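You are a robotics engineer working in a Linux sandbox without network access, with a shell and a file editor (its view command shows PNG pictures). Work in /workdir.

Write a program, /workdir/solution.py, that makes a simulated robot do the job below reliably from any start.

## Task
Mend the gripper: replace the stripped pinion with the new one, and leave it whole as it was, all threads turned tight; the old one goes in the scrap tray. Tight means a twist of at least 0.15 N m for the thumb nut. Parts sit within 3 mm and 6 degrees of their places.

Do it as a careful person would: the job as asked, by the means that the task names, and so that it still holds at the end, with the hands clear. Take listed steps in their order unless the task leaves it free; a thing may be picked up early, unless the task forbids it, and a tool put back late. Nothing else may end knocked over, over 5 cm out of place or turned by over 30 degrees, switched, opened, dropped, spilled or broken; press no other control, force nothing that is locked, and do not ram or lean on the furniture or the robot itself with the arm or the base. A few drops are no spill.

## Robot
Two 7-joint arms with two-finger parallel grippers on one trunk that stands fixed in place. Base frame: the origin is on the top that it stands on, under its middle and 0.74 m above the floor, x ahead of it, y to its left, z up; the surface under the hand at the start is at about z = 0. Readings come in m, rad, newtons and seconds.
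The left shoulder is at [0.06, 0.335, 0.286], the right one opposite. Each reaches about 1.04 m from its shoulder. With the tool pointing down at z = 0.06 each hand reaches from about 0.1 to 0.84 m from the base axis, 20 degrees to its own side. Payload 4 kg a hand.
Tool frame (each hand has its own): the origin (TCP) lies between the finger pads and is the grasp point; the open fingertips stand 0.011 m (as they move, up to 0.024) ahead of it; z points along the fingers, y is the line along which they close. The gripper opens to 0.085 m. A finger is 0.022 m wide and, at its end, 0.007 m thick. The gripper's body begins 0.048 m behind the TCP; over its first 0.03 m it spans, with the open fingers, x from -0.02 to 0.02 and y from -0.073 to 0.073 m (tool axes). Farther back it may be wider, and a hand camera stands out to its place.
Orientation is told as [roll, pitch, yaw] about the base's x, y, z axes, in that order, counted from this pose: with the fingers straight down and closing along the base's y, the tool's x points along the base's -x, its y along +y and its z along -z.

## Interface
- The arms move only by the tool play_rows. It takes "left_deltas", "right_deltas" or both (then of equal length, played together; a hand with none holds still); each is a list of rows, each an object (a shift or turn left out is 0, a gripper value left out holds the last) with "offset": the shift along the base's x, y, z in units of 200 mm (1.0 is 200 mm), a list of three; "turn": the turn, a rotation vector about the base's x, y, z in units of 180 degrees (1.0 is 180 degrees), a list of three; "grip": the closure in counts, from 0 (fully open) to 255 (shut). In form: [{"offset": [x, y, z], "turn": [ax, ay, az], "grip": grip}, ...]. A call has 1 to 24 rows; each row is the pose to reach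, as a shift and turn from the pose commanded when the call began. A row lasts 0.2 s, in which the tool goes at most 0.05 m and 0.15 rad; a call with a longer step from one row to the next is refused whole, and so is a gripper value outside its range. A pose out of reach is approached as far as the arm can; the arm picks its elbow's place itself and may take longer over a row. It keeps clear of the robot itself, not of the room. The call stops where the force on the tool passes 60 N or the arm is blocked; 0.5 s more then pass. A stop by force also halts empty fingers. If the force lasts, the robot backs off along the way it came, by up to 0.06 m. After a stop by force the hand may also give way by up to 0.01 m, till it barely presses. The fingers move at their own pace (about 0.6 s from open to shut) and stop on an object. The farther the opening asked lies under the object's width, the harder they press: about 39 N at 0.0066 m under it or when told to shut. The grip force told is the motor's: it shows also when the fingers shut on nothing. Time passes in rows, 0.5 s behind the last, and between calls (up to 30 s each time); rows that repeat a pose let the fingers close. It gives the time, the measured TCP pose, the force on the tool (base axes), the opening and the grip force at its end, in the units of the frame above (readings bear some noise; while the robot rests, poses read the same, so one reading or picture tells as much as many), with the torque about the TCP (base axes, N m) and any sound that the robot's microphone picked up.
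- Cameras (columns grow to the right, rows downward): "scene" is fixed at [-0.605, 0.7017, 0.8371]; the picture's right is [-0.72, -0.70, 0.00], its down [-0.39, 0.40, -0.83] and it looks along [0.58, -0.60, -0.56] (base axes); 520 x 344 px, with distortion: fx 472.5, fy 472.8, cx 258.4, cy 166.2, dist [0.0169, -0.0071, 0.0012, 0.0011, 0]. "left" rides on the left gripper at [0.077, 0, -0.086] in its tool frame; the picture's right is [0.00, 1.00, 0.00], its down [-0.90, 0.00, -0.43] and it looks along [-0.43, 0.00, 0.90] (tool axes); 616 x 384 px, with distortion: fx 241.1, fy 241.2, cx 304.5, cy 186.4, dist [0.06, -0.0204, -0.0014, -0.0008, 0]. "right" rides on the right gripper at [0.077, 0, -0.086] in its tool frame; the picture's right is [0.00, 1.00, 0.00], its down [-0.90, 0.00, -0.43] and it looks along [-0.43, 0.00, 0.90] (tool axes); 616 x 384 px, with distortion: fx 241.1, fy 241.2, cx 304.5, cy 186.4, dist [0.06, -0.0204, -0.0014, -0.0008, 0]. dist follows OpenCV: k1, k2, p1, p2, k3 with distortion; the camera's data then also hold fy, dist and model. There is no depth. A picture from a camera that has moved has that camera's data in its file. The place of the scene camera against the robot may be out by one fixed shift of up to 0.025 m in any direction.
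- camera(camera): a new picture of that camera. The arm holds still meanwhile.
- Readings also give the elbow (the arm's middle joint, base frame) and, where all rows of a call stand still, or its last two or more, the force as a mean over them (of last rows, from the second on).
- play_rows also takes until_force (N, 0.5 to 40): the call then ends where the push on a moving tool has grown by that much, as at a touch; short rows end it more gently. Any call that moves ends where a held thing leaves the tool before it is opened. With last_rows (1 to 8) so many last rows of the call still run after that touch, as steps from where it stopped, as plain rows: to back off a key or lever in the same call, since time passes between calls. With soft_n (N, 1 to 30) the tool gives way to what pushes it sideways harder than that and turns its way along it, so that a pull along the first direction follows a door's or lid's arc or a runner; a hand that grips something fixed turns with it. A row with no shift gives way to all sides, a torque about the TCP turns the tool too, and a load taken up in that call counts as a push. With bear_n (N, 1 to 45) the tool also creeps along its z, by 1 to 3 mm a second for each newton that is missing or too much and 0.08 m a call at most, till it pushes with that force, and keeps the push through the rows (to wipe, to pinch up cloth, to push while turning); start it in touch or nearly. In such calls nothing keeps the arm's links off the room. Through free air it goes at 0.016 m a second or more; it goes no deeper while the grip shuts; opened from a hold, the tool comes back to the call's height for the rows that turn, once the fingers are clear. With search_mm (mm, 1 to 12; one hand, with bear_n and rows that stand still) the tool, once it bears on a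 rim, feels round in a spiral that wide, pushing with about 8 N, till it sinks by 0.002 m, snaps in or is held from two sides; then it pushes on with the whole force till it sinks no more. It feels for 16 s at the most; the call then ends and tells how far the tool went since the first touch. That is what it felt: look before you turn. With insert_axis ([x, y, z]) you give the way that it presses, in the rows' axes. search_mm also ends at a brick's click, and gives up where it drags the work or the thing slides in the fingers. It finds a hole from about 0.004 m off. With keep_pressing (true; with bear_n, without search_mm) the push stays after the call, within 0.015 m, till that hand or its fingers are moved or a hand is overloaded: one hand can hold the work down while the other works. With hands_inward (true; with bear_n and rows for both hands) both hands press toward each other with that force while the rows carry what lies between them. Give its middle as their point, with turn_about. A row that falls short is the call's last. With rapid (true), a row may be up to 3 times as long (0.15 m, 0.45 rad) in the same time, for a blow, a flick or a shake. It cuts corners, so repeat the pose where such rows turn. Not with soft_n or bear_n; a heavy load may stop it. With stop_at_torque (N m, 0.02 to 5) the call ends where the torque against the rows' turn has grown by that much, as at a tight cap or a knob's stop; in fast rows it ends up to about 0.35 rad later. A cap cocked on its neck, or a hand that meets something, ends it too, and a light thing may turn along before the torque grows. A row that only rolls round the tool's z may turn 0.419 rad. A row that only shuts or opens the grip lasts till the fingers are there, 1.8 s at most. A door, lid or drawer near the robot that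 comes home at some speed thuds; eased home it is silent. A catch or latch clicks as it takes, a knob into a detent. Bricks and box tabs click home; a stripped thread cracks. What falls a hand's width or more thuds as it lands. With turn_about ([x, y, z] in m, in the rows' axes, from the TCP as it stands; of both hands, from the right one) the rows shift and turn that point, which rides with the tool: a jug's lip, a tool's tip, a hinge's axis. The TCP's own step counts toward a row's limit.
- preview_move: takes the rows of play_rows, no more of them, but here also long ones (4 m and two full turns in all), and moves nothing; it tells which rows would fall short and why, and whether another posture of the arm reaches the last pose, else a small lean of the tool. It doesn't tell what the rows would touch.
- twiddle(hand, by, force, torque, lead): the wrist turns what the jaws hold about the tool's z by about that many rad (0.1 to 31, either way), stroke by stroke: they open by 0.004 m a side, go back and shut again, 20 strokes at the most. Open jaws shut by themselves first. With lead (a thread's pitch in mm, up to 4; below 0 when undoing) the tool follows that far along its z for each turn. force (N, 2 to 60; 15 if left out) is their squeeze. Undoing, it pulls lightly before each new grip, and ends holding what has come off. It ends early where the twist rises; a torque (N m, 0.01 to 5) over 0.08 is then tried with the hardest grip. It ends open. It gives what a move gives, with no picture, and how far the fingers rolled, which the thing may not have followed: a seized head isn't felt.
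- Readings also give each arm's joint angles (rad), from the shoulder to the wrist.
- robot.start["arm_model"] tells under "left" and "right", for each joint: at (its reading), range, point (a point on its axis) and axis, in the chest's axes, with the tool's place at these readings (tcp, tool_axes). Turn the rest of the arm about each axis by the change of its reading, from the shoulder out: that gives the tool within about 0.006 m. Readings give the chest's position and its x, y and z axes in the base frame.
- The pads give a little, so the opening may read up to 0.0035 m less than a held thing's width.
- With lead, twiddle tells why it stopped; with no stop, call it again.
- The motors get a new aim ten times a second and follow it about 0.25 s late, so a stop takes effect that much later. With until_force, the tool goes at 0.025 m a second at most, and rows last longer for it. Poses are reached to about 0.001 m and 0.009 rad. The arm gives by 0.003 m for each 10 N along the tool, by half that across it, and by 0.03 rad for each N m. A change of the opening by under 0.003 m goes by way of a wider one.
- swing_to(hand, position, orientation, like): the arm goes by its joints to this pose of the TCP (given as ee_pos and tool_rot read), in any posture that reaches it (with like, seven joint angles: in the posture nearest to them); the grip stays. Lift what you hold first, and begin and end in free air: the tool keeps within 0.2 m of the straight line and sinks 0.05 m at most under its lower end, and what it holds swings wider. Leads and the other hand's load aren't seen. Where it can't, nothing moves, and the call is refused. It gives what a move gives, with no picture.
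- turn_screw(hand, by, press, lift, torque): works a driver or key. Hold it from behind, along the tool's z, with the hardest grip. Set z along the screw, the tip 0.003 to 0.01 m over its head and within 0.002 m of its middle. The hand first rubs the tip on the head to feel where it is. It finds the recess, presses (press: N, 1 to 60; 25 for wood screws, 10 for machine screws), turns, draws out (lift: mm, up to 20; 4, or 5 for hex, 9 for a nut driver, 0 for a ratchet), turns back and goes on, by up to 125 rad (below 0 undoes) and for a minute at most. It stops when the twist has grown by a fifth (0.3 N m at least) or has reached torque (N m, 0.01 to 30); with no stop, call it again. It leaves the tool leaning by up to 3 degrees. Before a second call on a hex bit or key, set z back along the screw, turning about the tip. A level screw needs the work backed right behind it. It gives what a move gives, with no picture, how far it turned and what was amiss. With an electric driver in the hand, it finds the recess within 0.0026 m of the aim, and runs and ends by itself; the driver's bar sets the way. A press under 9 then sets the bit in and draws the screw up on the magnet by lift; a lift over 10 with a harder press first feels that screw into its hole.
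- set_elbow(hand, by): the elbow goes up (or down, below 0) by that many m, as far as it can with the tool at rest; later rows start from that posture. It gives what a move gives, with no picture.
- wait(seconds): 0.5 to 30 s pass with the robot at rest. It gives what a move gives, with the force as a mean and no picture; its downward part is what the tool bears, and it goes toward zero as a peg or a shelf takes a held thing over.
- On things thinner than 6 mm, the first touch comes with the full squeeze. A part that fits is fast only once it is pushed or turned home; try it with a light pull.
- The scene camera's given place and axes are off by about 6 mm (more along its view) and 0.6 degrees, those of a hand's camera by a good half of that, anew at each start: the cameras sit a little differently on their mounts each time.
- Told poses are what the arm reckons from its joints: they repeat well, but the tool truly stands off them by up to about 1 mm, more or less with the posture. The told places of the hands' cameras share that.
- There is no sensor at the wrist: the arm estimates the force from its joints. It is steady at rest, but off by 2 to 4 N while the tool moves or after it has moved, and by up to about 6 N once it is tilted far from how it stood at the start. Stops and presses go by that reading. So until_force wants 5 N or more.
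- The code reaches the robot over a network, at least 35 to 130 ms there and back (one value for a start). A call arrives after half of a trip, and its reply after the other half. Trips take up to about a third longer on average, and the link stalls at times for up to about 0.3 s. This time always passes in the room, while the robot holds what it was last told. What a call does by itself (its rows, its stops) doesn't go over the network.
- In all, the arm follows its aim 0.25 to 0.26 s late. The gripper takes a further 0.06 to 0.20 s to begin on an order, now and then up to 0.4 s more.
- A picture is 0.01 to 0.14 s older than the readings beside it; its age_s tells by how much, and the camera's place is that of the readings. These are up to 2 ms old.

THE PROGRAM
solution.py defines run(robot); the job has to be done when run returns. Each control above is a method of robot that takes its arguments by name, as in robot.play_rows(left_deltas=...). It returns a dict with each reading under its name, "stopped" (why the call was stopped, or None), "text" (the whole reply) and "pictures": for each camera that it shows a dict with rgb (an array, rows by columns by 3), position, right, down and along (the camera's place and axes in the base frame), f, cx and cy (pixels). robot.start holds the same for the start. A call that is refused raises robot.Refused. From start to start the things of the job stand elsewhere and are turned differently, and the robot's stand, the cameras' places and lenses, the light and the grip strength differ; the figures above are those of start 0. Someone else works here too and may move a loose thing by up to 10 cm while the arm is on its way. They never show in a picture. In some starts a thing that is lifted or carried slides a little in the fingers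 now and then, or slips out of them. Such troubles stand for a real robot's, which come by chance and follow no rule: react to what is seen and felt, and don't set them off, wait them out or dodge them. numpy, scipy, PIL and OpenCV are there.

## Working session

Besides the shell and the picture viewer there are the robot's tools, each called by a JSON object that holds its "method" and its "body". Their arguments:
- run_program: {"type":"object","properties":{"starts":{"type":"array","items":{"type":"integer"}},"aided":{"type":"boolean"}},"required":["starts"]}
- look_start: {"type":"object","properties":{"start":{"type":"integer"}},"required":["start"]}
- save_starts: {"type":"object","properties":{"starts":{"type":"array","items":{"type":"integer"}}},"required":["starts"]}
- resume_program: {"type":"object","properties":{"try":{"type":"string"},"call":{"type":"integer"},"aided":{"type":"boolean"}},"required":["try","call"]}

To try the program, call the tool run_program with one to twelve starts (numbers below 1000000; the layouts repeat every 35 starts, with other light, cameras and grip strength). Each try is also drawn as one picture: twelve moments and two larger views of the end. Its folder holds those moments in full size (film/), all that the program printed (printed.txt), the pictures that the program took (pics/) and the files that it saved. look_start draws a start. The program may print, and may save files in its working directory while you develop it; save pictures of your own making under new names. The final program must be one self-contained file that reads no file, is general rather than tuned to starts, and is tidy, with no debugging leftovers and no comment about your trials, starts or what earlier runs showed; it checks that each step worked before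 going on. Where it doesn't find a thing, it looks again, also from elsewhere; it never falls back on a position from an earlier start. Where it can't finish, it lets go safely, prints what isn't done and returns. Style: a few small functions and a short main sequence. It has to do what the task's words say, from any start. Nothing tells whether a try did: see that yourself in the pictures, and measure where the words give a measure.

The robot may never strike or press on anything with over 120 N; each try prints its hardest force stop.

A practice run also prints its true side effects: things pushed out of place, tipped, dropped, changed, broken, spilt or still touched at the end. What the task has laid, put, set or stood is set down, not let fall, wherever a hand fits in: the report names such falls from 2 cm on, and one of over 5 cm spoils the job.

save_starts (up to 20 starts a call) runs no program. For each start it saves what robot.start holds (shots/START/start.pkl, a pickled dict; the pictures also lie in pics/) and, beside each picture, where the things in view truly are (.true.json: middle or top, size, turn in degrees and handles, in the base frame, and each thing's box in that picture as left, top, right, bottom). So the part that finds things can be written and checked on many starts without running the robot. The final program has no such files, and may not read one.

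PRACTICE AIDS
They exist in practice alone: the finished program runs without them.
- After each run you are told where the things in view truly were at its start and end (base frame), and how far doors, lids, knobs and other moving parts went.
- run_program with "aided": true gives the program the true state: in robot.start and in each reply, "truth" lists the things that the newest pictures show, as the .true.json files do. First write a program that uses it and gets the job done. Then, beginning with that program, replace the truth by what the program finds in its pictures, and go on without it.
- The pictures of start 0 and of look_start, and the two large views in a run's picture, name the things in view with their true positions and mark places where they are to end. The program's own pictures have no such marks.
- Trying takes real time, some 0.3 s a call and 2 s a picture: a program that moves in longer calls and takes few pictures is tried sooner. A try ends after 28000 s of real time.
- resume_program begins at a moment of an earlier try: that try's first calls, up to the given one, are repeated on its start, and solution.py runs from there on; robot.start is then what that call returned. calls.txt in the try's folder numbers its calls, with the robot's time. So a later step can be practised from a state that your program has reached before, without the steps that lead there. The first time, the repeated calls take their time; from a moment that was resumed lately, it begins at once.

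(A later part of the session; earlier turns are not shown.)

```bash
cd /workdir && cat src/d_room.py src/e_kin.py src/f_arm.py
```

```text
# ------------------------------------------------------------------ the room

# Opposite corners of blocks that cover the gripper and the tray.
BLOCKS = {GRIPPER.name: [((-0.07, -0.05, -1), (0.07, 0.034, 0.031)), ((-0.03, -0.007, 0), (0.03, 0.007, 0.048)),
                         ((-0.027, -0.097, -1), (0.027, 0, 0.03)), ((-0.025, 0.034, -1), (0.025, 0.063, 0.05))],
          TRAY.name: [((-0.065, -0.05, -1), (0.065, 0.05, 0.03))]}


def column_gap(points, x, y, radius, top):
    out, up = length(points[..., :2] - (x, y)) - radius, points[..., 2] - top
    return np.hypot(np.maximum(out, 0), np.maximum(up, 0)) + np.minimum(np.maximum(out, up), 0)


def block_gap(points, low, high):
    out = np.maximum(low - points, points - high)
    return length(np.maximum(out, 0)) + np.minimum(out.max(-1), 0)


def robot_gaps(points):
    """Distances to the robot's mast and to the bases of its arms."""
    mast = np.minimum.reduce([column_gap(points, 0, 0, 0.025, 1.2), column_gap(points, 0, 0, 0.047, 0.1),
                              block_gap(points, (-0.11, -0.035, 0.09), (0.07, 0.035, 0.135))])
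    return [mast] + [column_gap(points, 0.06, y, 0.048, 0.335) for y in (-0.33, 0.33)]


def find_leaflet(views, free, work):
    """The leaflet's pose: a sheet with red drawings that faces the work and leans back from it."""
    face = np.array([(x, -0.0965 + 0.51 * z, z) for x in np.linspace(-0.195, 0.195, 7) for z in (0.012, 0.1, 0.2)])
    under = np.array([(x, y, 0) for x in np.linspace(-0.2, 0.2, 9) for y in (-0.085, -0.03)])
    around = np.array([(x, -0.11, 0) for x in np.linspace(-0.2, 0.2, 12)]
                      + [(x, y, 0) for x in (-0.225, 0.225) for y in (-0.09, -0.06, -0.03)])
    free = cv2.GaussianBlur(free.astype(np.float32), (0, 0), 1.5)
    maps = [(view, view.open * view.mask("pale"), view.open * cv2.GaussianBlur(view.mask("red"), (0, 0), 12))
            for view in views]

    def score(poses):
        turns = spin(poses[:, 2:] * Z).transpose(0, 2, 1)
        sheet, *ground = (poses[:, None] * (1, 1, 0) + points @ turns for points in (face, under, around))
        seen, pale, red = np.sum([[view.read(image, sheet).mean(1) for image in (view.open, *images)]
                                  for view, *images in maps], axis=0) + [[0.3], [0], [0]]
        inside, outside = (cv2.remap(free, np.float32((g - GROUND[0, 0])[..., :2] / CELL), None,
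                                     cv2.INTER_LINEAR).mean(1) for g in ground)
        facing = np.sum((poses * (1, 1, 0) - work) * turns[:, 1], axis=1) > 0
        return facing * pale / seen * np.minimum(red / seen / 0.04, 1) * (outside - 3 * inside)

    slope = np.dstack(np.gradient(cv2.GaussianBlur(free, (0, 0), 4))[::-1])
    rim = np.abs(free - 0.5) < 0.15
    back = -unit(slope[rim])
    poses = np.c_[GROUND[rim][:, :2] + 0.0965 * back, np.arctan2(-back[:, 0], back[:, 1])]
    poses = np.array([start + climb(lambda steps: score(start + steps), np.array([0.06, 0.06, 0.2]), 400)
                      for start in poses[np.argsort(-score(poses))[:240:20]]])
    best = poses[score(poses).argmax()]
    return upright([*best[:2], 0], best[2]) if score(poses).max() > 0.03 else None


class Room:
    """Where the table is free, what stands on it, and the wall behind it."""

    def __init__(self):
        self.free = np.zeros(GROUND.shape[:2], bool)
        self.leaflet = self.wall = None
        self.places, self.astray, self.refused = {}, {}, []

    def learn(self, views):
        for view in views:
            if not view.doubt:
                table = (from_above(view, "table") > 0.5).astype(np.uint8)
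                self.free |= cv2.morphologyEx(table, cv2.MORPH_OPEN, np.ones((5, 5))) > 0
        if GRIPPER.name in self.places and not self.leaflet:
            self.leaflet = find_leaflet(views, self.free, self.places[GRIPPER.name].p)
        if self.leaflet:
            table = GROUND[cv2.erode(self.free.astype(np.uint8), np.ones((11, 11))) > 0]
            backs = [spin(turn * Z) @ self.leaflet.R[:, 1] for turn in np.arange(-0.45, 0.45, 0.02)]
            back = min(backs, key=lambda way: np.ptp(table @ way))
            self.wall = back, max((table @ back).max() + 0.05, self.leaflet.p @ back + 0.12)

    def gaps(self, points):
        """Distances to everything tall."""
        gaps = robot_gaps(points)
        if self.leaflet:
            local = self.leaflet.inverse().at(points)
            slope = (local - (0, -0.0965, 0)) @ (0, -0.891, 0.454)
            gaps.append(np.maximum(block_gap(local, (-0.22, -0.1, -1), (0.22, 0.1, 0.27)), slope - 0.005))
            gaps.append(self.wall[1] - points @ self.wall[0])
        return gaps

    def low_gaps(self, points):
        """Distances to the table, the gripper and the tray."""
        gaps = [points[..., 2]]
        for name, blocks in BLOCKS.items():
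            if name in self.places:
                local = self.places[name].inverse().at(points)
                gaps.append(np.minimum.reduce([block_gap(local, *block) for block in blocks]))
        return gaps

    def clutter_gaps(self, points, skip):
        """Distances to all that is known to stand on the table, but for the part named."""
        gaps = [*self.gaps(points), *self.low_gaps(points)[1:]]
        for name, pose in self.places.items():
            if name != skip and name in PARTS:
                size = np.array(PARTS[name].grip.size)
                gaps.append(block_gap(pose.inverse().at(points), -size, size))
        return np.minimum.reduce(gaps)

    def room_at(self, skip):
        """For each cell, how far it is to anything that stands on the table or to the table's edge."""
        room = cv2.distanceTransform(self.free.astype(np.uint8), cv2.DIST_L2, 5) * CELL
        return np.minimum.reduce([room, *self.gaps(GROUND + 0.04 * Z), self.clutter_gaps(GROUND, skip)])

    def possible(self, thing):
        """The cells at which the thing may stand."""
        if thing.grip:
            return self.clutter_gaps(GROUND + 0.005 * Z, thing.name) > 0.006
        return np.minimum.reduce(self.gaps(GROUND + 0.015 * Z)) > 0.02


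# ------------------------------------------------------------------ the arms' postures

SIDES = {"left": 1.0, "right": -1.0}
SHOULDER, UPPER_ARM, FOREARM, HAND = np.array([0.06, 0.335, 0.286]), 0.4208, 0.3143, 0.3095
MAST = np.zeros(3)
JOINT_LIMITS = np.array([3.05, 2.19, 3.05, 2.53, 3.05, 2.04, 3.05])
SWIVELS = np.linspace(-1.35, 1.35, 19)
HALF_TURN = np.diag([-1.0, -1.0, 1.0])
# Balls (x, y, z, radius) in the tool's frame that cover the hand; the first is the fingers' end.
HAND_BALLS = np.array([(0, 0, 0.012, 0.026), (0, 0.042, -0.05, 0.028), (0, -0.042, -0.05, 0.028),
                       (0.077, 0, -0.095, 0.028), (0.055, 0, -0.165, 0.03), (-0.045, 0, -0.085, 0.025),
                       *[(0, 0, -z, 0.046) for z in (0.1, 0.15, 0.2, 0.255, 0.31)]])
RADII = np.r_[HAND_BALLS[:, 3], np.full(13, 0.046)]


def zyz_angles(turns, flip_beyond):
    first, last = np.arctan2(turns[:, 1, 2], turns[:, 0, 2]), np.arctan2(turns[:, 2, 1], -turns[:, 2, 0])
    angles = np.c_[first, np.arccos(np.clip(turns[:, 2, 2], -1, 1)), last]
    flip = np.any(np.abs(angles) > flip_beyond, axis=1, keepdims=True)
    return np.where(flip, wrapped(angles * (1, -1, 1) + (np.pi, 0, np.pi)), angles)


def postures(hand, tool):
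    """Joint angles that reach the pose, one row for each swivel of the elbow; None if out of reach."""
    mirror = np.array([1, SIDES[hand], 1])
    axes = tool.R * np.outer(mirror, mirror)
    reach = tool.p * mirror - HAND * axes[:, 2] - SHOULDER
    span = length(reach)
    if not 0.15 < span < UPPER_ARM + FOREARM - 0.002:
        return None
    ahead = reach / span
    out = unit(np.cross(Z, ahead))
    bend = np.outer(np.cos(SWIVELS), np.cross(ahead, out)) + np.outer(np.sin(SWIVELS), out)
    along = (UPPER_ARM ** 2 - FOREARM ** 2 + span ** 2) / (2 * span)
    elbow = along * ahead + np.sqrt(UPPER_ARM ** 2 - along ** 2) * bend
    upper, fore, hinge = unit(elbow), unit(reach - elbow), np.cross(bend, ahead)
    shoulder = zyz_angles(np.stack([np.cross(hinge, upper), hinge, upper], 2), (9, 9, np.pi / 2))
    wrist = zyz_angles(np.stack([np.cross(hinge, fore), hinge, fore], 1) @ axes @ HALF_TURN, (2.2, 9, 9))
    return np.c_[shoulder * (-1, 1, 1), np.arccos(np.sum(upper * fore, 1)), wrist]


def links(joints):
    """The left arm's upper arm, forearm and tool axes, for each row of joint angles."""
    upper = Rotation.from_euler("ZYZ", joints[:, :3] * (-1, 1, 1)).as_matrix()
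    fore = upper @ spin(joints[:, 3:4] * Y)
    tool = fore @ Rotation.from_euler("ZYZ", joints[:, 4:]).as_matrix() @ HALF_TURN
    return UPPER_ARM * upper[:, None, :, 2], FOREARM * fore[:, None, :, 2], tool


def tool_at(hand, joints):
    mirror = np.array([1, SIDES[hand], 1])
    upper, fore, axes = map(np.squeeze, links(joints[None]))
    return Pose((SHOULDER + upper + fore + HAND * axes[:, 2]) * mirror, axes * np.outer(mirror, mirror))


def balls(hand, joints):
    """The middles of the balls that cover hand and arm, for each row of joint angles."""
    upper, fore, tool = links(joints)
    points = np.hstack([upper + fore + (HAND_BALLS[:, :3] + HAND * Z) @ tool.transpose(0, 2, 1),
                        upper + fore * np.linspace(0, 0.85, 7)[:, None], upper * np.linspace(0.4, 0.9, 6)[:, None]])
    return (SHOULDER + points) * (1, SIDES[hand], 1)


def strains(room, hand, joints):
    """How near each posture is to obstacles and joint limits: each that is met adds one."""
    points = balls(hand, joints)
    other_arm = column_gap(points, SHOULDER[0], -SIDES[hand] * SHOULDER[1], 0.05, 0.76)
    gaps = [(gap - RADII).min(1) / 0.016 for gap in (*room.gaps(points), other_arm)]
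    gaps += [(gap - RADII)[:, 1:].min(1) / 0.008 for gap in room.low_gaps(points)]
    slack = np.c_[JOINT_LIMITS - np.abs(joints), joints[:, 3] - 0.1] / 0.11
    return np.exp(-np.maximum(np.c_[np.transpose(gaps), slack], -6)).sum(1)


def best_posture(room, hand, tool):
    """The least strain with which the hand reaches the pose, and the joint angles for it."""
    joints = postures(hand, tool)
    if joints is None:
        return 999.0, None
    cost = strains(room, hand, joints) + 0.1 * SWIVELS ** 2 + 0.025 * joints[:, 6] ** 2
    return cost.min(), joints[cost.argmin()]


def strain(room, hand, *tools):
    return max(best_posture(room, hand, tool)[0] for tool in tools)


def between(start, end, pace, turn_pace):
    """Poses in even steps from just after start to end."""
    step = start.step_to(end)
    count = int(np.ceil(max(length(step[:3]) / pace, length(step[3:]) / turn_pace, 1)))
    return [start.nudged(step * k / count) for k in range(1, count + 1)]


def path_strain(room, hand, corners, limit=999.0):
    worst = 0.0
    for start, end in zip(corners, corners[1:]):
        for tool in between(start, end, 0.04, 0.35):
            worst = max(worst, strain(room, hand, tool))
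            if worst > limit:
                return worst
    return worst


def pointing_down(p, yaw, tilt=0.0):
    """The tool's pose at p; a tilt raises the camera's side of the hand."""
    return Pose(np.array(p, float), spin(yaw * Z) @ spin(tilt * Y) @ TOOL_DOWN)


def heading(tool):
    return np.arctan2(-tool.R[0, 1], tool.R[1, 1])


def facing_out(hand, p, tilt=0.0):
    """The pose at p, pointing down, at which the wrist is in the middle of its range."""
    away = p - SHOULDER * (1, SIDES[hand], 1)
    return pointing_down(p, np.arctan2(away[1], away[0]) + np.pi, tilt)


def twist(hand, tool):
    """How far the wrist is wound from the middle of its range."""
    return wrapped(heading(tool) - heading(facing_out(hand, tool.p)))


def azimuth(hand, p):
    """In which direction a place lies from the shoulder: 0 is ahead, and the arm's own side is positive."""
    return np.arctan2(SIDES[hand] * p[1] - SHOULDER[1], p[0] - SHOULDER[0])


def outward(hand, direction, radius):
    """A high pose in that direction from the shoulder."""
    place = SHOULDER * (1, 1, 0) + radius * spin(direction * Z) @ X + 0.42 * Z
    return facing_out(hand, place * (1, SIDES[hand], 1))


def legs(corners, longest):
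    """Postures in steps that turn no joint but the last by more than `longest`."""
    return np.vstack([np.linspace(start, end, int(np.abs(end - start)[:6].max() / longest) + 2)[1:]
                      for start, end in zip(corners, corners[1:])])


def joint_way(room, hand, start, end):
    """The cost of a swing and the postures on its way; the arm tucks itself in where it has to."""
    first, last = (best_posture(room, hand, outward(hand, azimuth(hand, tool_at(hand, joints).p), 0.15))[1]
                   for joints in (start, end))
    ways = [start, end], [start, first, end], [start, last, end], [start, first, last, end]
    cost, way = min(((strains(room, hand, legs(way, 0.1)).max() + 0.08 * len(way), way) for way in ways), key=cost_of)
    return cost, legs(way, 1.2)


def cost_of(option):
    return option[0]


# ------------------------------------------------------------------ moving an arm

HIGH = 0.37        # the TCP's height for swings, over everything on the table
EASY = 0.9         # a strain up to which a pose needs no second thought


def backed(tool, by):
    return tool.shifted(-by * tool.R[:, 2])


def corners_of(x, y, z):
    return np.array([(a, b, c) for a in x for b in y for c in z])


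class Arm:
    """One arm with its gripper and camera."""

    def __init__(self, robot, hand, room):
        self.robot, self.hand, self.room, self.reply = robot, hand, room, robot.start
        self.pose = self.measured()
        self.held, self.trail = None, []
        self.mounts, self.lens, self.view = [], None, None

    def reading(self, name):
        return self.reply[f"{self.hand}_{name}"]

    def measured(self):
        turn = Rotation.from_euler("xyz", self.reading("tool_rot")).as_matrix()
        return Pose(np.array(self.reading("ee_pos")), turn @ TOOL_DOWN)

    @property
    def opening(self):
        return self.reading("gripper_width")

    @property
    def joints(self):
        return np.array(self.reading("joint angles"))

    @property
    def wound(self):
        """The wrist's twist, which may be over half a turn."""
        joint = -SIDES[self.hand] * self.joints[6]
        return joint + wrapped(twist(self.hand, self.pose) - joint)

    def call(self, control, aim=None, **arguments):
        """Run a control and keep track of the commanded pose. Gives the reason of a stop, if any."""
        try:
            self.reply = getattr(self.robot, control)(**arguments)
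        except self.robot.Refused as refusal:
            raise Unreachable(f"{control} was refused: {refusal}")
        stop = self.reply["stopped"] or next((key for key in self.reply if "out of reach" in key), "")
        self.pose = self.measured()
        if aim and not stop and length(aim.p - self.pose.p) < 0.002:
            self.pose = aim.towards(self.pose, 0.25)
        return stop

    def rows(self, tools):
        steps = [self.pose.step_to(tool) for tool in tools]
        return [{"offset": list(step[:3] / 0.2), "turn": list(step[3:] / np.pi)} for step in steps]

    def play(self, tools, closure=None, **options):
        rows = [row if closure is None else dict(row, grip=closure) for row in self.rows(tools)]
        stop = self.call("play_rows", tools[-1], **{f"{self.hand}_deltas": rows}, **options)
        self.check_hold()
        return stop

    def check_hold(self):
        if self.held and self.opening < self.held.thing.grip.width - 0.005:
            hold, self.held = self.held, None
            self.room.astray[hold.thing.name] = (self.pose @ hold.tool.inverse()).grounded()
            raise Setback(f"the {hold.thing.name} slipped out of the fingers")

    def move(self, *corners, pace=0.04, turn_pace=0.13, slack=0.0):
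        """Go by these poses; the arm's reach may leave it `slack` short of the last."""
        tools = [tool for start, end in zip((self.pose, *corners), corners)
                 for tool in between(start, end, pace, turn_pace)]
        for first in range(0, len(tools), 24):
            stop = self.play(tools[first:first + 24])
            if stop and not ("out of reach" in stop and length(self.pose.p - tools[-1].p) < slack):
                raise Setback(f"the {self.hand} arm was stopped: {stop}")

    def feel(self, goal, force=6):
        """Go to the goal slowly, or until the tool meets something. Gives the distance left."""
        way = unit(goal.p - self.pose.p)
        self.play(between(self.pose, goal, 0.005, 0.1)[:24], until_force=force)
        return (goal.p - self.pose.p) @ way

    def roll_to(self, tool):
        """Spin the wrist on the spot to the heading of a pose nearby, and go there.

        It turns slowly enough for the last joint alone; a faster turn would swing the elbow down.
        """
        angle = twist(self.hand, tool) - self.wound
        self.move(*[self.pose.turned(share * angle * Z) for share in (1 / 3, 2 / 3, 1)], turn_pace=0.2)
        self.move(tool)

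    def open(self, width):
        self.held = None
        self.play([self.pose], closure=int(np.clip(round(255 * (1 - width / 0.085)), 0, 255)))

    def shuts_on(self, thing):
        self.play([self.pose], closure=255)
        return abs(self.opening - thing.grip.width) < 0.003

    def shut_on(self, thing):
        if not self.shuts_on(thing):
            raise Setback(f"the fingers missed the {thing.name}")

    def grasp(self, hold):
        self.shut_on(hold.thing)
        self.held = hold

    def reaches(self, corners):
        reply = self.robot.preview_move(**{f"{self.hand}_deltas": self.rows(corners)})
        return not any("would fall short" in key for key in reply)

    def routes(self, goal):
        """Ways to the goal that do not wind the wrist past its end, the short ones first."""
        ends = np.array([(*tool.p, np.arcsin(tool.R[2, 0]), twist(self.hand, tool)) for tool in (self.pose, goal)])
        ends[0, 4] = self.wound
        if np.ptp(ends[:, 4]) < 2.2:
            yield [goal]
        ends[:, 2] = ends[:, 2].max()
        shifts = corners_of(*[(0, -0.06, 0.06, -0.13, 0.13)] * 2, (0, 0.06, 0.14))
        for shift in sorted(shifts, key=lambda shift: length(shift * (1, 1, 3))):
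            for share in 1.0, 0.3:
                yield [facing_out(self.hand, via[:3] + shift, via[3]).turned(share * via[4] * Z)
                       for via in np.linspace(*ends, 4)[1:3]] + [goal]

    def go_low(self, goal):
        """Go to a pose without rising much, if there is such a way. Tells whether there was."""
        limit = max(EASY, strain(self.room, self.hand, self.pose, goal) + 0.3)
        clear = (route for route in self.routes(goal)
                 if path_strain(self.room, self.hand, [self.pose, *route], limit) <= limit)
        route = next(filter(self.reaches, islice(clear, 6)), None)
        if route:
            self.trail = [*route[::-1], self.pose]
            self.move(*route, pace=0.03 if self.held else 0.04)
        return bool(route)

    def retreat(self):
        """Go back by the way the arm came, if it can. Tells whether it did."""
        trail, self.trail = self.trail, []
        if trail and self.reaches(trail):
            self.move(*trail)
            return True
        return False

    def duck_out(self):
        """Retreat if there is no room overhead. Tells whether it did."""
        above = self.pose.shifted((HIGH - self.pose.p[2]) * Z)
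        return path_strain(self.room, self.hand, [self.pose, above]) > EASY and self.retreat()

    def travel(self, goal):
        """Go to a pose clear of the table: low and direct if possible, else over the top."""
        if self.pose.p[2] < HIGH - 0.03 and (self.go_low(goal) or self.duck_out() and self.go_low(goal)):
            return
        self.room.refused.append((self.hand, goal))
        self.swing(self.perch(goal), best_posture(self.room, self.hand, goal)[1])
        if not self.reaches([goal]):
            raise Unreachable(f"the {self.hand} arm cannot reach {goal.p.round(2)}")
        self.room.refused.pop()
        self.move(goal)

    def perch(self, tool):
        """A high pose with a clear straight way to this one."""
        best, least = None, np.inf
        for shift in corners_of(*[(0, -0.08, 0.08, -0.17, 0.17)] * 2, [max(0, HIGH - tool.p[2])]):
            for high in (tool.shifted(shift), pointing_down(tool.p + shift, heading(tool))):
                extra = 2 * length(shift[:2])
                cost = extra + strain(self.room, self.hand, high)
                cost += path_strain(self.room, self.hand, [tool, high], least - cost)
                if cost < least:
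                    best, least = high, cost
        return best

    def swing(self, goal, near=None):
        """Go to a high pose, from here or else from where the arm came."""
        self.duck_out()
        try:
            self.rise_and_swing(goal, near)
        except Unreachable:
            if not self.retreat():
                raise
            self.rise_and_swing(goal, near)

    def rise_and_swing(self, goal, near):
        """Rise, then swing to a high pose, in an easy posture that is not far from `near`."""
        if self.pose.p[2] < HIGH - 0.01:
            self.move(self.perch(self.pose), slack=0.05)
        joints = postures(self.hand, goal)
        if joints is None:
            raise Unreachable(f"the {self.hand} arm cannot reach {goal.p.round(2)}")
        bias = SWIVELS ** 2 if near is None else np.sum((joints - near)[:, [0, 2]] ** 2, axis=1)
        end = joints[np.argmin(strains(self.room, self.hand, joints) + 0.2 * bias)]
        for via in joint_way(self.room, self.hand, self.joints, end)[1][:-1]:
            self.swing_to(tool_at(self.hand, via), via)
        self.swing_to(goal, end)

    def swing_to(self, goal, like):
        angles = Rotation.from_matrix(goal.R @ TOOL_DOWN).as_euler("xyz")
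        stop = self.call("swing_to", goal, hand=self.hand, position=list(goal.p), orientation=list(angles),
                         like=list(like))
        self.trail = []
        self.check_hold()
        if stop:
            raise Setback(f"the {self.hand} arm was stopped: {stop}")

    def look(self):
        self.view = view = View(self.robot.camera(camera=self.hand)["pictures"][self.hand])
        self.mounts.append(self.measured().inverse() @ view.told)
        view.open[350:] = 0
        self.correct(view)
        return view

    def correct(self, view):
        """Put the camera where the fingers show it to be, and leave the hand out of the picture."""
        if self.lens is None:
            return
        first = self.mounts[0]
        mount = first.nudged(np.mean([first.step_to(mount) for mount in self.mounts], axis=0))
        view.tool = view.told @ mount.inverse()
        view.camera = view.tool @ self.lens
        half, tip = self.opening / 2, fingertip(self.opening)
        for side in (-1, 1):
            pad = corners_of((-0.013, 0.011), side * (half + np.array([-0.001, 0.01])), (tip + 0.002, tip - 0.04))
            links = corners_of((-0.02, 0.02), side * (half + np.array([0, 0.035])), (tip - 0.04, -0.065))
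            view.hide(view.tool.at(pad))
            view.hide(view.tool.at(np.vstack([links, [(0.005, side * (half + 0.013), tip)]])))
        if self.held:
            x, y, z = np.array(self.held.thing.grip.size) + 0.002
            view.hide((view.tool @ self.held.tool.inverse()).at(corners_of((-x, x), (-y, y), (-0.002, z))))

    def calibrate(self, views):
        """Find where the camera sits on the hand from pictures of its open fingers."""
        blend = copy.copy(views[0])
        blend.rgb, blend.camera = np.mean([view.rgb for view in views], axis=0), self.mounts[0]
        blend.open = np.ones_like(blend.open)
        outline = [("dark", pads(self.opening))]
        seen, _ = fit(blend, outline, upright((0, 0, 0)), (0.009, 0.009, 0.012, 0, 0, 0), (3, 1.5))
        seen, share = fit(blend, outline, seen, (0.001, 0.001, 0.001, 0, 0, 0.015), (1.4, 0.8))
        self.lens = seen.inverse() @ self.mounts[0] if share > 0.4 else self.mounts[0]
        for view in views:
            self.correct(view)
```

```bash
cd /workdir && cat src/g_plan.py src/h_bench.py
```

```text
# ------------------------------------------------------------------ choosing hand, grip and place

CARRY = 0.06       # how high over the table a part is carried, just clear of the gripper
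ANY_TURN = np.arange(12) * np.pi / 6
TILTS = (0.0, 0.25, -0.25, 0.5, -0.5, 0.75, 1.0)
LEANS = (-0.75, 1.0)      # how far the hand can tilt over the table
OVERTURNED = Pose(0.018 * Z, TOOL_DOWN)        # a nut turned over about the middle of its knurl

# A way to hold a thing: the tool's pose in the thing's frame, and its tilt.
Hold = namedtuple("Hold", "thing tool tilt")
# A place for a thing, with the turns about the upright that are as good.
Site = namedtuple("Site", "pose turns")
# Who moves a thing, held how, from which pose to which.
Plan = namedtuple("Plan", "cost hand hold source goal")


def hold_of(thing, yaw=0.0, tilt=0.0):
    corner = -np.clip(tilt / 0.5, -1, 1) * 0.007
    tool = pointing_down(Z * (thing.grip.tips + (0.0105 - abs(corner)) * abs(np.sin(tilt))), yaw, tilt)
    deeper = 0.008 * max(abs(tilt) - 1, 0)
    return Hold(thing, tool.shifted(-tool.R @ (corner, 0, fingertip(thing.grip.width) - deeper)), tilt)


def site_of(thing, pose):
    """Where a part lies, with the turns that change nothing about it."""
    return Site(pose, [0.0] if thing is COVER else ANY_TURN)


def seat_of(room, thing):
    turns = {COVER.name: [0.0]}.get(thing.name, ANY_TURN if thing in NUTS else ANY_TURN[[0, 6]])
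    return Site(room.places[GRIPPER.name] @ upright(thing.seat), turns)


def pinch(room, hold, tool):
    """How near the open fingers come to whatever lies round the part."""
    reach, tip = hold.thing.grip.opening / 2 + 0.004, fingertip(hold.thing.grip.opening)
    points = tool.at(corners_of((-0.007, 0.007), (-reach, reach), [tip]))
    return np.exp(min(-(room.clutter_gaps(points, hold.thing.name).min() - 0.004) / 0.002, 2))


def qualms(room, hand, tool):
    """What it costs that the hand has failed to get near this pose before."""
    return 2 * sum(hand == h and length(tool.step_to(other) / np.repeat([0.12, 0.4], 3)) < 1 for h, other in room.refused)


def ease(room, site, options):
    """For each hand and hold: the least strain at the site, and the thing's pose that goes with it."""
    def cost(hand, hold, pose):
        tool = pose @ hold.tool
        cramped = pinch(room, hold, tool) if pose.p[2] < 0.002 else 0
        return strain(room, hand, tool, backed(tool, 0.07)) + 0.4 * abs(hold.tilt) + qualms(room, hand, tool) + cramped

    poses = [site.pose.turned(turn * Z) for turn in site.turns]
    return [min(((cost(hand, hold, pose), pose) for pose in poses), key=cost_of) for hand, hold in options]


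def reach_strain(room, hand, place):
    return min(strain(room, hand, facing_out(hand, place).turned(turn * Z)) for turn in (0, -1.2, 1.2))


def detour(room, hand, start, end):
    """What it costs if a part cannot be carried low and straight between two places."""
    way = np.linspace(start, end, 9)[1:-1] * (1, 1, 0) + (CARRY + 0.03) * Z
    return 0.7 * any(reach_strain(room, hand, place) > 2 * EASY for place in way)


def plans(room, thing, source, goals, tilts=TILTS, hands=tuple(SIDES)):
    """For each goal, the best way to move the thing there from its source."""
    options = [(hand, hold_of(thing, yaw, tilt)) for hand in hands for tilt in tilts
               for yaw in ((0, np.pi) if thing is COVER else (0,))]
    starts = sorted(zip(ease(room, source, options), options), key=lambda pair: pair[0][0])[:6]
    starts, options = zip(*starts)

    def best(goal):
        extra = {hand: detour(room, hand, source.pose.p, goal.pose.p) for hand in hands}
        return min((Plan(max(start[0], end[0]) + 0.2 * (start[0] + end[0]) + extra[hand], hand, hold, start[1], end[1])
                    for (hand, hold), start, end in zip(options, starts, ease(room, goal, options))), key=cost_of)
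    return [best(goal) for goal in goals]


def resting_places(room, thing, hand, most=5):
    """Free places near the gripper at which that hand works easily, the best first."""
    gripper = room.places[GRIPPER.name]
    places, space = GROUND[::4, ::4].reshape(-1, 3), room.room_at(thing.name)[::4, ::4].ravel() - thing.radius
    cost = np.exp(-np.maximum(space - 0.01, -0.04) / 0.011) + 5 * length(places - gripper.p)
    near = np.argsort(cost)[:200]
    places, cost = places[near], cost[near]
    cost += [reach_strain(room, hand, place + 0.04 * Z) for place in places]
    cost += azimuth(hand, places.T) < azimuth(hand, MAST)
    found = []
    for place in places[np.argsort(cost)]:
        if len(found) < most and all(length(place - site.pose.p) > 0.05 for site in found):
            found.append(Site(upright(place, gripper.yaw), ANY_TURN))
    return found


def best_plan(options, source):
    """The plan of least strain, where a short way counts too."""
    return min(options, key=lambda plan: plan.cost + 2 * length(plan.goal.p - source.p))


def look_pose(gripper, turn):
    """From here the hand's camera sees the whole gripper, and the fingers close across its cover."""
    tool = gripper @ pointing_down(0.115 * Z, turn)
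    return tool.shifted(-0.033 * tool.R[:, 0])


def stance(room, hand):
    """The strain of working on the gripper with this hand, and from which of its two ends."""
    gripper = room.places[GRIPPER.name]
    return min((strain(room, hand, look_pose(gripper, turn), gripper @ pointing_down(0.055 * Z, turn))
                + max(sweep(room, hand, gripper.at(nut.seat) + 0.028 * Z)[0] for nut in NUTS), turn)
               for turn in (0.0, np.pi))


def sweep(room, hand, place):
    """The easiest sweep of the wrist at this place: its cost, the yaw of its middle and its width."""
    yaws = np.arange(24) * np.pi / 12
    tools = [pointing_down(place, yaw) for yaw in yaws]
    each = np.array([strain(room, hand, tool) + 3 * max(abs(twist(hand, tool)) - 2.1, 0) for tool in tools])
    options = []
    for half, extra in (6, 0.0), (4, 0.3), (3, 0.6):
        worst = np.max([np.roll(each, k) for k in range(-half, half + 1)], axis=0)
        options.append((worst.min() + extra, yaws[worst.argmin()], half * 0.5))
    return min(options)


def rest_pose(room, hand, joints):
    """Where an idle arm waits: out to its side, as far as the room allows."""
    def cost(direction):
        there, posture = best_posture(room, hand, outward(hand, direction, 0.28))
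        return there + joint_way(room, hand, joints, posture)[0] + 0.5 * abs(direction - np.pi / 2)
    return outward(hand, min(np.arange(-1.2, 2.5, 0.2), key=cost), 0.28)


def viewpoints(room, place):
    """Ways to carry a hand's camera round a place in the air: their cost, the hand and three poses."""
    for hand in SIDES:
        for shift in corners_of(*[(0, -0.07, 0.07)] * 2, [0]):
            cost, middle, width = sweep(room, hand, place + shift)
            tools = [pointing_down(place + shift, middle + share * width) for share in (-0.5, 0, 0.5)]
            yield cost + qualms(room, hand, tools[0]) + 6 * length(shift), hand, tools


def snag(room, thing, tool):
    """How deep the fingers, opened round a part, would go into what it lies on or against."""
    inner = thing.grip.width / 2 + 0.004
    points = tool.at(corners_of((-0.011, 0, 0.011), (-inner - 0.007, -inner, inner, inner + 0.007),
                                fingertip(2 * inner) - np.array([0, 0.02])))
    return max(0.003 - np.minimum(room.clutter_gaps(points, thing.name), points[:, 2]).min(), 0)


def rescue_plan(room, thing, pose):
    """The hand and the hold by which to take a part that lies askew, so that it can be set down more upright."""
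    def cost(option):
        tool = pose @ option[1].tool
        lean, remains = np.arccos(np.clip(-tool.R[2, 2], -1, 1)), abs(option[1].tilt - np.clip(option[1].tilt, *LEANS))
        return (strain(room, option[0], tool, backed(tool, 0.06)) + qualms(room, option[0], tool)
                + 200 * snag(room, thing, tool) + 0.4 * lean + remains)

    if thing is not COVER:
        pose = Pose(pose.p, spin(np.arctan2(pose.R[1, 2], pose.R[0, 2]) * Z) @ spin(np.arccos(pose.R[2, 2]) * Y))
    holds = [hold_of(thing, yaw, tilt) for yaw in ANY_TURN[::6 if thing is COVER else 1]
             for tilt in np.linspace(-1.5, 1.5, 13)]
    if thing in NUTS:
        holds += [Hold(thing, OVERTURNED @ hold.tool, wrapped(hold.tilt + np.pi)) for hold in holds]
    hand, hold = min(((hand, hold) for hand in SIDES for hold in holds if (pose @ hold.tool).R[2, 2] < -0.4), key=cost)
    return hand, pose @ hold.tool, hold_of(thing, heading(hold.tool), np.clip(hold.tilt, *LEANS))


# ------------------------------------------------------------------ finding and moving things

class Bench:
    """The two arms, and what they know of the things on the table."""

    def __init__(self, robot):
        self.robot, self.room = robot, Room()
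        self.places = self.room.places
        self.arms = {hand: Arm(robot, hand, self.room) for hand in SIDES}
        self.fitted = {part.name for part in (*NUTS, COVER, OLD_PINION)}
        self.parked, self.blanks = set(), []
        self.fitter = self.end = None

    def use(self, hand):
        """That arm, with the other one out of its way."""
        for other in self.arms.values():
            if other.hand != hand and other.hand not in self.parked:
                other.swing(rest_pose(self.room, other.hand, other.joints))
                self.parked.add(other.hand)
        self.parked.discard(hand)
        return self.arms[hand]

    def scene(self):
        return View(self.robot.camera(camera="scene")["pictures"]["scene"], doubt=0.01)

    def survey(self):
        """Look over the table with every camera, and choose the hand that works on the gripper."""
        arms = sorted(self.arms.values(), key=lambda arm: SIDES[arm.hand] * arm.pose.p[1])
        views = {arm: [arm.look()] for arm in arms}
        fixed = [self.scene()]
        for arm in arms:
            arm.move(arm.pose.shifted(max(HIGH - arm.pose.p[2], 0) * Z), slack=0.15)
        for x, y, z, tilt in (0.30, 0.19, 0.40, 0.0), (0.14, 0.17, 0.42, -0.15):
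            for arm in arms:
                arm.swing(pointing_down((x, SIDES[arm.hand] * y, z), np.pi, tilt))
                views[arm].append(arm.look())
        for arm in arms:
            arm.calibrate(views[arm])
        self.parked.clear()
        views = sum(views.values(), fixed + [self.scene()])
        for thing in GRIPPER, TRAY, NEW_PINION:
            self.find(thing, chain([views], self.look_round()))
            self.room.learn(views)
        _, self.end, self.fitter = min((*stance(self.room, hand), hand) for hand in SIDES)

    def look_round(self):
        """Ever new pictures, from all round."""
        for direction in -0.9, -1.7, 0.0, -2.5, 0.9:
            for hand in SIDES:
                if strain(self.room, hand, outward(hand, direction, 0.22)) < 2 * EASY:
                    with suppress(Unreachable):
                        self.use(hand).swing(outward(hand, direction, 0.22))
                    yield [self.arms[hand].look(), self.scene()]

    def look_over(self, place):
        """Pictures from round a place: near ones, then wide ones."""
        for height in 0.15, 0.3:
            _, hand, tools = min(viewpoints(self.room, place + height * Z),
                                 key=lambda way: way[0] + (way[1] in self.parked))
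            arm, views = self.use(hand), []
            with suppress(Unreachable):
                for tool in tools:
                    (arm.roll_to if views else arm.travel)(tool)
                    views.append(arm.look())
            yield views or [arm.look()]

    def find(self, thing, looks, cells=True):
        """Locate the thing in the first of these sets of pictures to show it plainly, or else in them all."""
        def rounds(seen=()):
            for views in looks:
                self.room.learn(views)
                seen = *seen, *views
                yield views, PLAIN.get(thing.colour, FAINT)
            yield seen, FAINT

        misses = sum(length(GROUND - place) < 0.03 for name, place in self.blanks if name == thing.name)
        for views, least in rounds():
            for pose in sightings(views, thing, cells & (misses < 2) & self.room.possible(thing), least):
                self.places[thing.name] = pose
                return
        raise Setback(f"the {thing.name} was not found")

    def search(self, thing, was):
        """Look for a thing that has left its place, nearby at first."""
        self.find(thing, chain(self.look_over(was.p), self.look_round()), length(GROUND - was.p) < 0.35)
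        self.places[thing.name] = least_turned(thing, self.places[thing.name], was)

    def sight(self, arm, thing):
        """Note where the hand's camera shows the thing now. Gives how far that is from where it was."""
        view, was = arm.look(), self.places[thing.name]
        pose = spot(view, thing, was, self.room.possible(thing))
        if pose is None:
            self.blanks.append((thing.name, was.p))
            self.search(thing, was)
            return np.inf
        self.places[thing.name] = pose
        self.room.learn([view])
        return length(pose.p - was.p)

    def inspect(self):
        """Bring the working hand over the gripper and see exactly how that stands."""
        for _ in range(5):
            arm = self.use(self.fitter)
            arm.travel(look_pose(self.places[GRIPPER.name], self.end))
            if self.sight(arm, GRIPPER) < 0.012:
                return arm
        raise Setback("the gripper could not be made out")

    def hover(self, arm, tool, height):
        """Go over a pose on the gripper and make sure that this still stands where it was seen."""
        arm.travel(tool.shifted(height * Z))
        view, was = arm.look(), self.places[GRIPPER.name]
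        pose = pin_down(view, GRIPPER, was)
        if pose is None or length(pose.p - was.p) > 0.0045 or abs(wrapped(pose.yaw - was.yaw)) > 0.04:
            raise Setback("the gripper is not where it was")

    def approach(self, thing, goals, **limits):
        """Bring a hand close to a part on the table, in a way that suits one of the goals."""
        for _ in range(6):
            pose = self.places[thing.name]
            plan = best_plan(plans(self.room, thing, site_of(thing, pose), goals, **limits), pose)
            if plan.cost > 10:
                self.blanks += 2 * [(thing.name, pose.p)]
                self.search(thing, upright(self.places[GRIPPER.name].p, pose.yaw))
                continue
            arm, turn = self.use(plan.hand), pose.inverse() @ plan.source

            def tool():
                return self.places[thing.name] @ turn @ plan.hold.tool
            arm.open(thing.grip.opening)
            arm.travel(backed(tool(), 0.08))
            if self.sight(arm, thing) < 0.025:
                arm.move(backed(tool(), 0.045))
                if self.sight(arm, thing) < 0.005:
                    return arm, plan, tool()
                self.withdraw(arm)
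        raise Setback(f"the {thing.name} could not be made out")

    def fetch(self, thing, goals, **limits):
        """Pick a part up from the table. Gives the arm that holds it and the pose to put it in."""
        arm, plan, tool = self.approach(thing, goals, **limits)
        self.pick(arm, plan.hold, tool)
        return arm, plan.goal

    def pick(self, arm, hold, tool):
        arm.move(backed(tool, 0.03))
        if arm.feel(tool) > 0.003:
            raise Setback(f"something is in the way of the {hold.thing.name}")
        arm.grasp(hold)
        self.lift(arm)

    def lift(self, arm):
        self.places.pop(arm.held.thing.name, None)
        self.fitted.discard(arm.held.thing.name)
        height = (arm.pose @ arm.held.tool.inverse()).p[2]
        arm.move(arm.pose.shifted(max(CARRY - height, 0) * Z), pace=0.006 if height > 0.01 else 0.02)

    def set_down(self, arm, pose):
        thing, tool = arm.held.thing, pose @ arm.held.tool
        arm.travel(tool.shifted((CARRY - pose.p[2]) * Z))
        arm.move(tool.shifted(0.03 * Z))
        if arm.feel(tool.shifted(-0.005 * Z)) > 0.013:
            self.room.free &= length(GROUND - pose.p) > thing.radius
            raise Setback(f"something is in the way of the {thing.name}")
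        self.places[thing.name] = pose
        self.let_go(arm, thing.grip.width + 0.012)

    def put_aside(self, arm, goals=None):
        """Set the held part down at the easiest of some places, by default on the table nearby."""
        def cost(option):
            step = arm.pose.step_to(option[1] @ arm.held.tool)
            return option[0] + 4 * length(step[:3]) + 0.05 * length(step[3:])

        goals = goals or resting_places(self.room, arm.held.thing, arm.hand)
        self.set_down(arm, min((ease(self.room, goal, [(arm.hand, arm.held)])[0] for goal in goals), key=cost)[1])

    def let_go(self, arm, opening):
        arm.open(opening)
        self.withdraw(arm)

    def withdraw(self, arm):
        if arm.pose.p[2] < 0.1:
            arm.move(backed(arm.pose, min(0.11 - arm.pose.p[2], 0.06)), pace=0.02)

    def tidy(self):
        """After a setback: empty the hands, take them off the work, and find what has gone astray."""
        self.blanks.clear()
        for arm in self.arms.values():
            if arm.held:
                self.lift(arm)
                self.put_aside(arm)
            elif arm.pose.p[2] < 0.1:
                self.let_go(arm, arm.opening + 0.008)
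        for name, was in list(self.room.astray.items()):
            self.recover(PARTS[name], was)

    def recover(self, thing, was):
        """Find a part that has fallen, and see to it that it stands upright on the table."""
        for _ in range(8):
            pose = self.locate(thing, was.p)
            if pose is None:
                self.search(thing, was)
                pose = self.places.pop(thing.name)
            elif length((pose.p - was.p)[:2]) < 0.05:
                if pose.R[2, 2] > 0.97 and pose.p[2] < 0.007:
                    self.places[thing.name] = least_turned(thing, pose.grounded(), was)
                    del self.room.astray[thing.name]
                    return
                pose = self.rescue(thing, least_turned(thing, pose, was))
            self.room.astray[thing.name] = was = least_turned(thing, pose.grounded(), was)
        raise Setback(f"the {thing.name} does not come to stand upright")

    def locate(self, thing, place):
        """The pose of a part that lies near a place, any way up; None if it does not show."""
        self.places.pop(thing.name, None)
        allowed = (length(GROUND - place) < 0.25) & (np.minimum.reduce(self.room.gaps(GROUND + 0.015 * Z)) > 0.008)
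        for views in self.look_over(place):
            for twin in {nut.name for nut in NUTS} - {thing.name}:
                pose = seat_of(self.room, PARTS[twin]).pose if twin in self.fitted else self.places.get(twin)
                for view in views if pose and thing in NUTS else ():
                    view.hide(pose.at(np.vstack(ring(15, 0, 20)[:2])))
            match, pose = lying(views, thing, allowed)
            note(None, f"lying {match:.2f} {pose.at((0, 0, thing.grip.size[2] / 2)).round(4)} T{np.degrees(np.arccos(pose.R[2, 2])):.0f}")
            if match > 0.7:
                if thing in NUTS and abs(pose.R[2, 2]) > 0.85:
                    pose = upright(pose.at(0.009 * Z) - 0.009 * Z)
                    if pose.p[2] < 0.007 and boss_up(views, thing, pose.grounded()):
                        pose = pose.grounded().shifted(-0.004 * Z) @ OVERTURNED
                return pose
        return None

    def rescue(self, thing, pose):
        """Take a part as it lies and set it down on the table, as upright as may be. Gives its new place."""
        hand, tool, hold = rescue_plan(self.room, thing, pose)
        note(None, f"rescue {hand} tilt {hold.tilt} snag {snag(self.room, thing, tool):.4f}")
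        arm = self.use(hand)
        arm.open(thing.grip.width + 0.01)
        arm.travel(backed(tool, 0.03).shifted(0.05 * Z))
        arm.move(backed(tool, 0.03))
        if arm.feel(tool) > 0.001:
            arm.move(backed(arm.pose, 0.001))
        if not arm.shuts_on(thing):
            self.room.refused.append((hand, tool))
            self.let_go(arm, thing.grip.width + 0.01)
            return pose
        arm.held = hold
        arm.move(arm.pose.shifted((CARRY + 0.015 - pose.p[2] / 2) * Z), pace=0.008)
        self.put_aside(arm)
        return self.places[thing.name]
```

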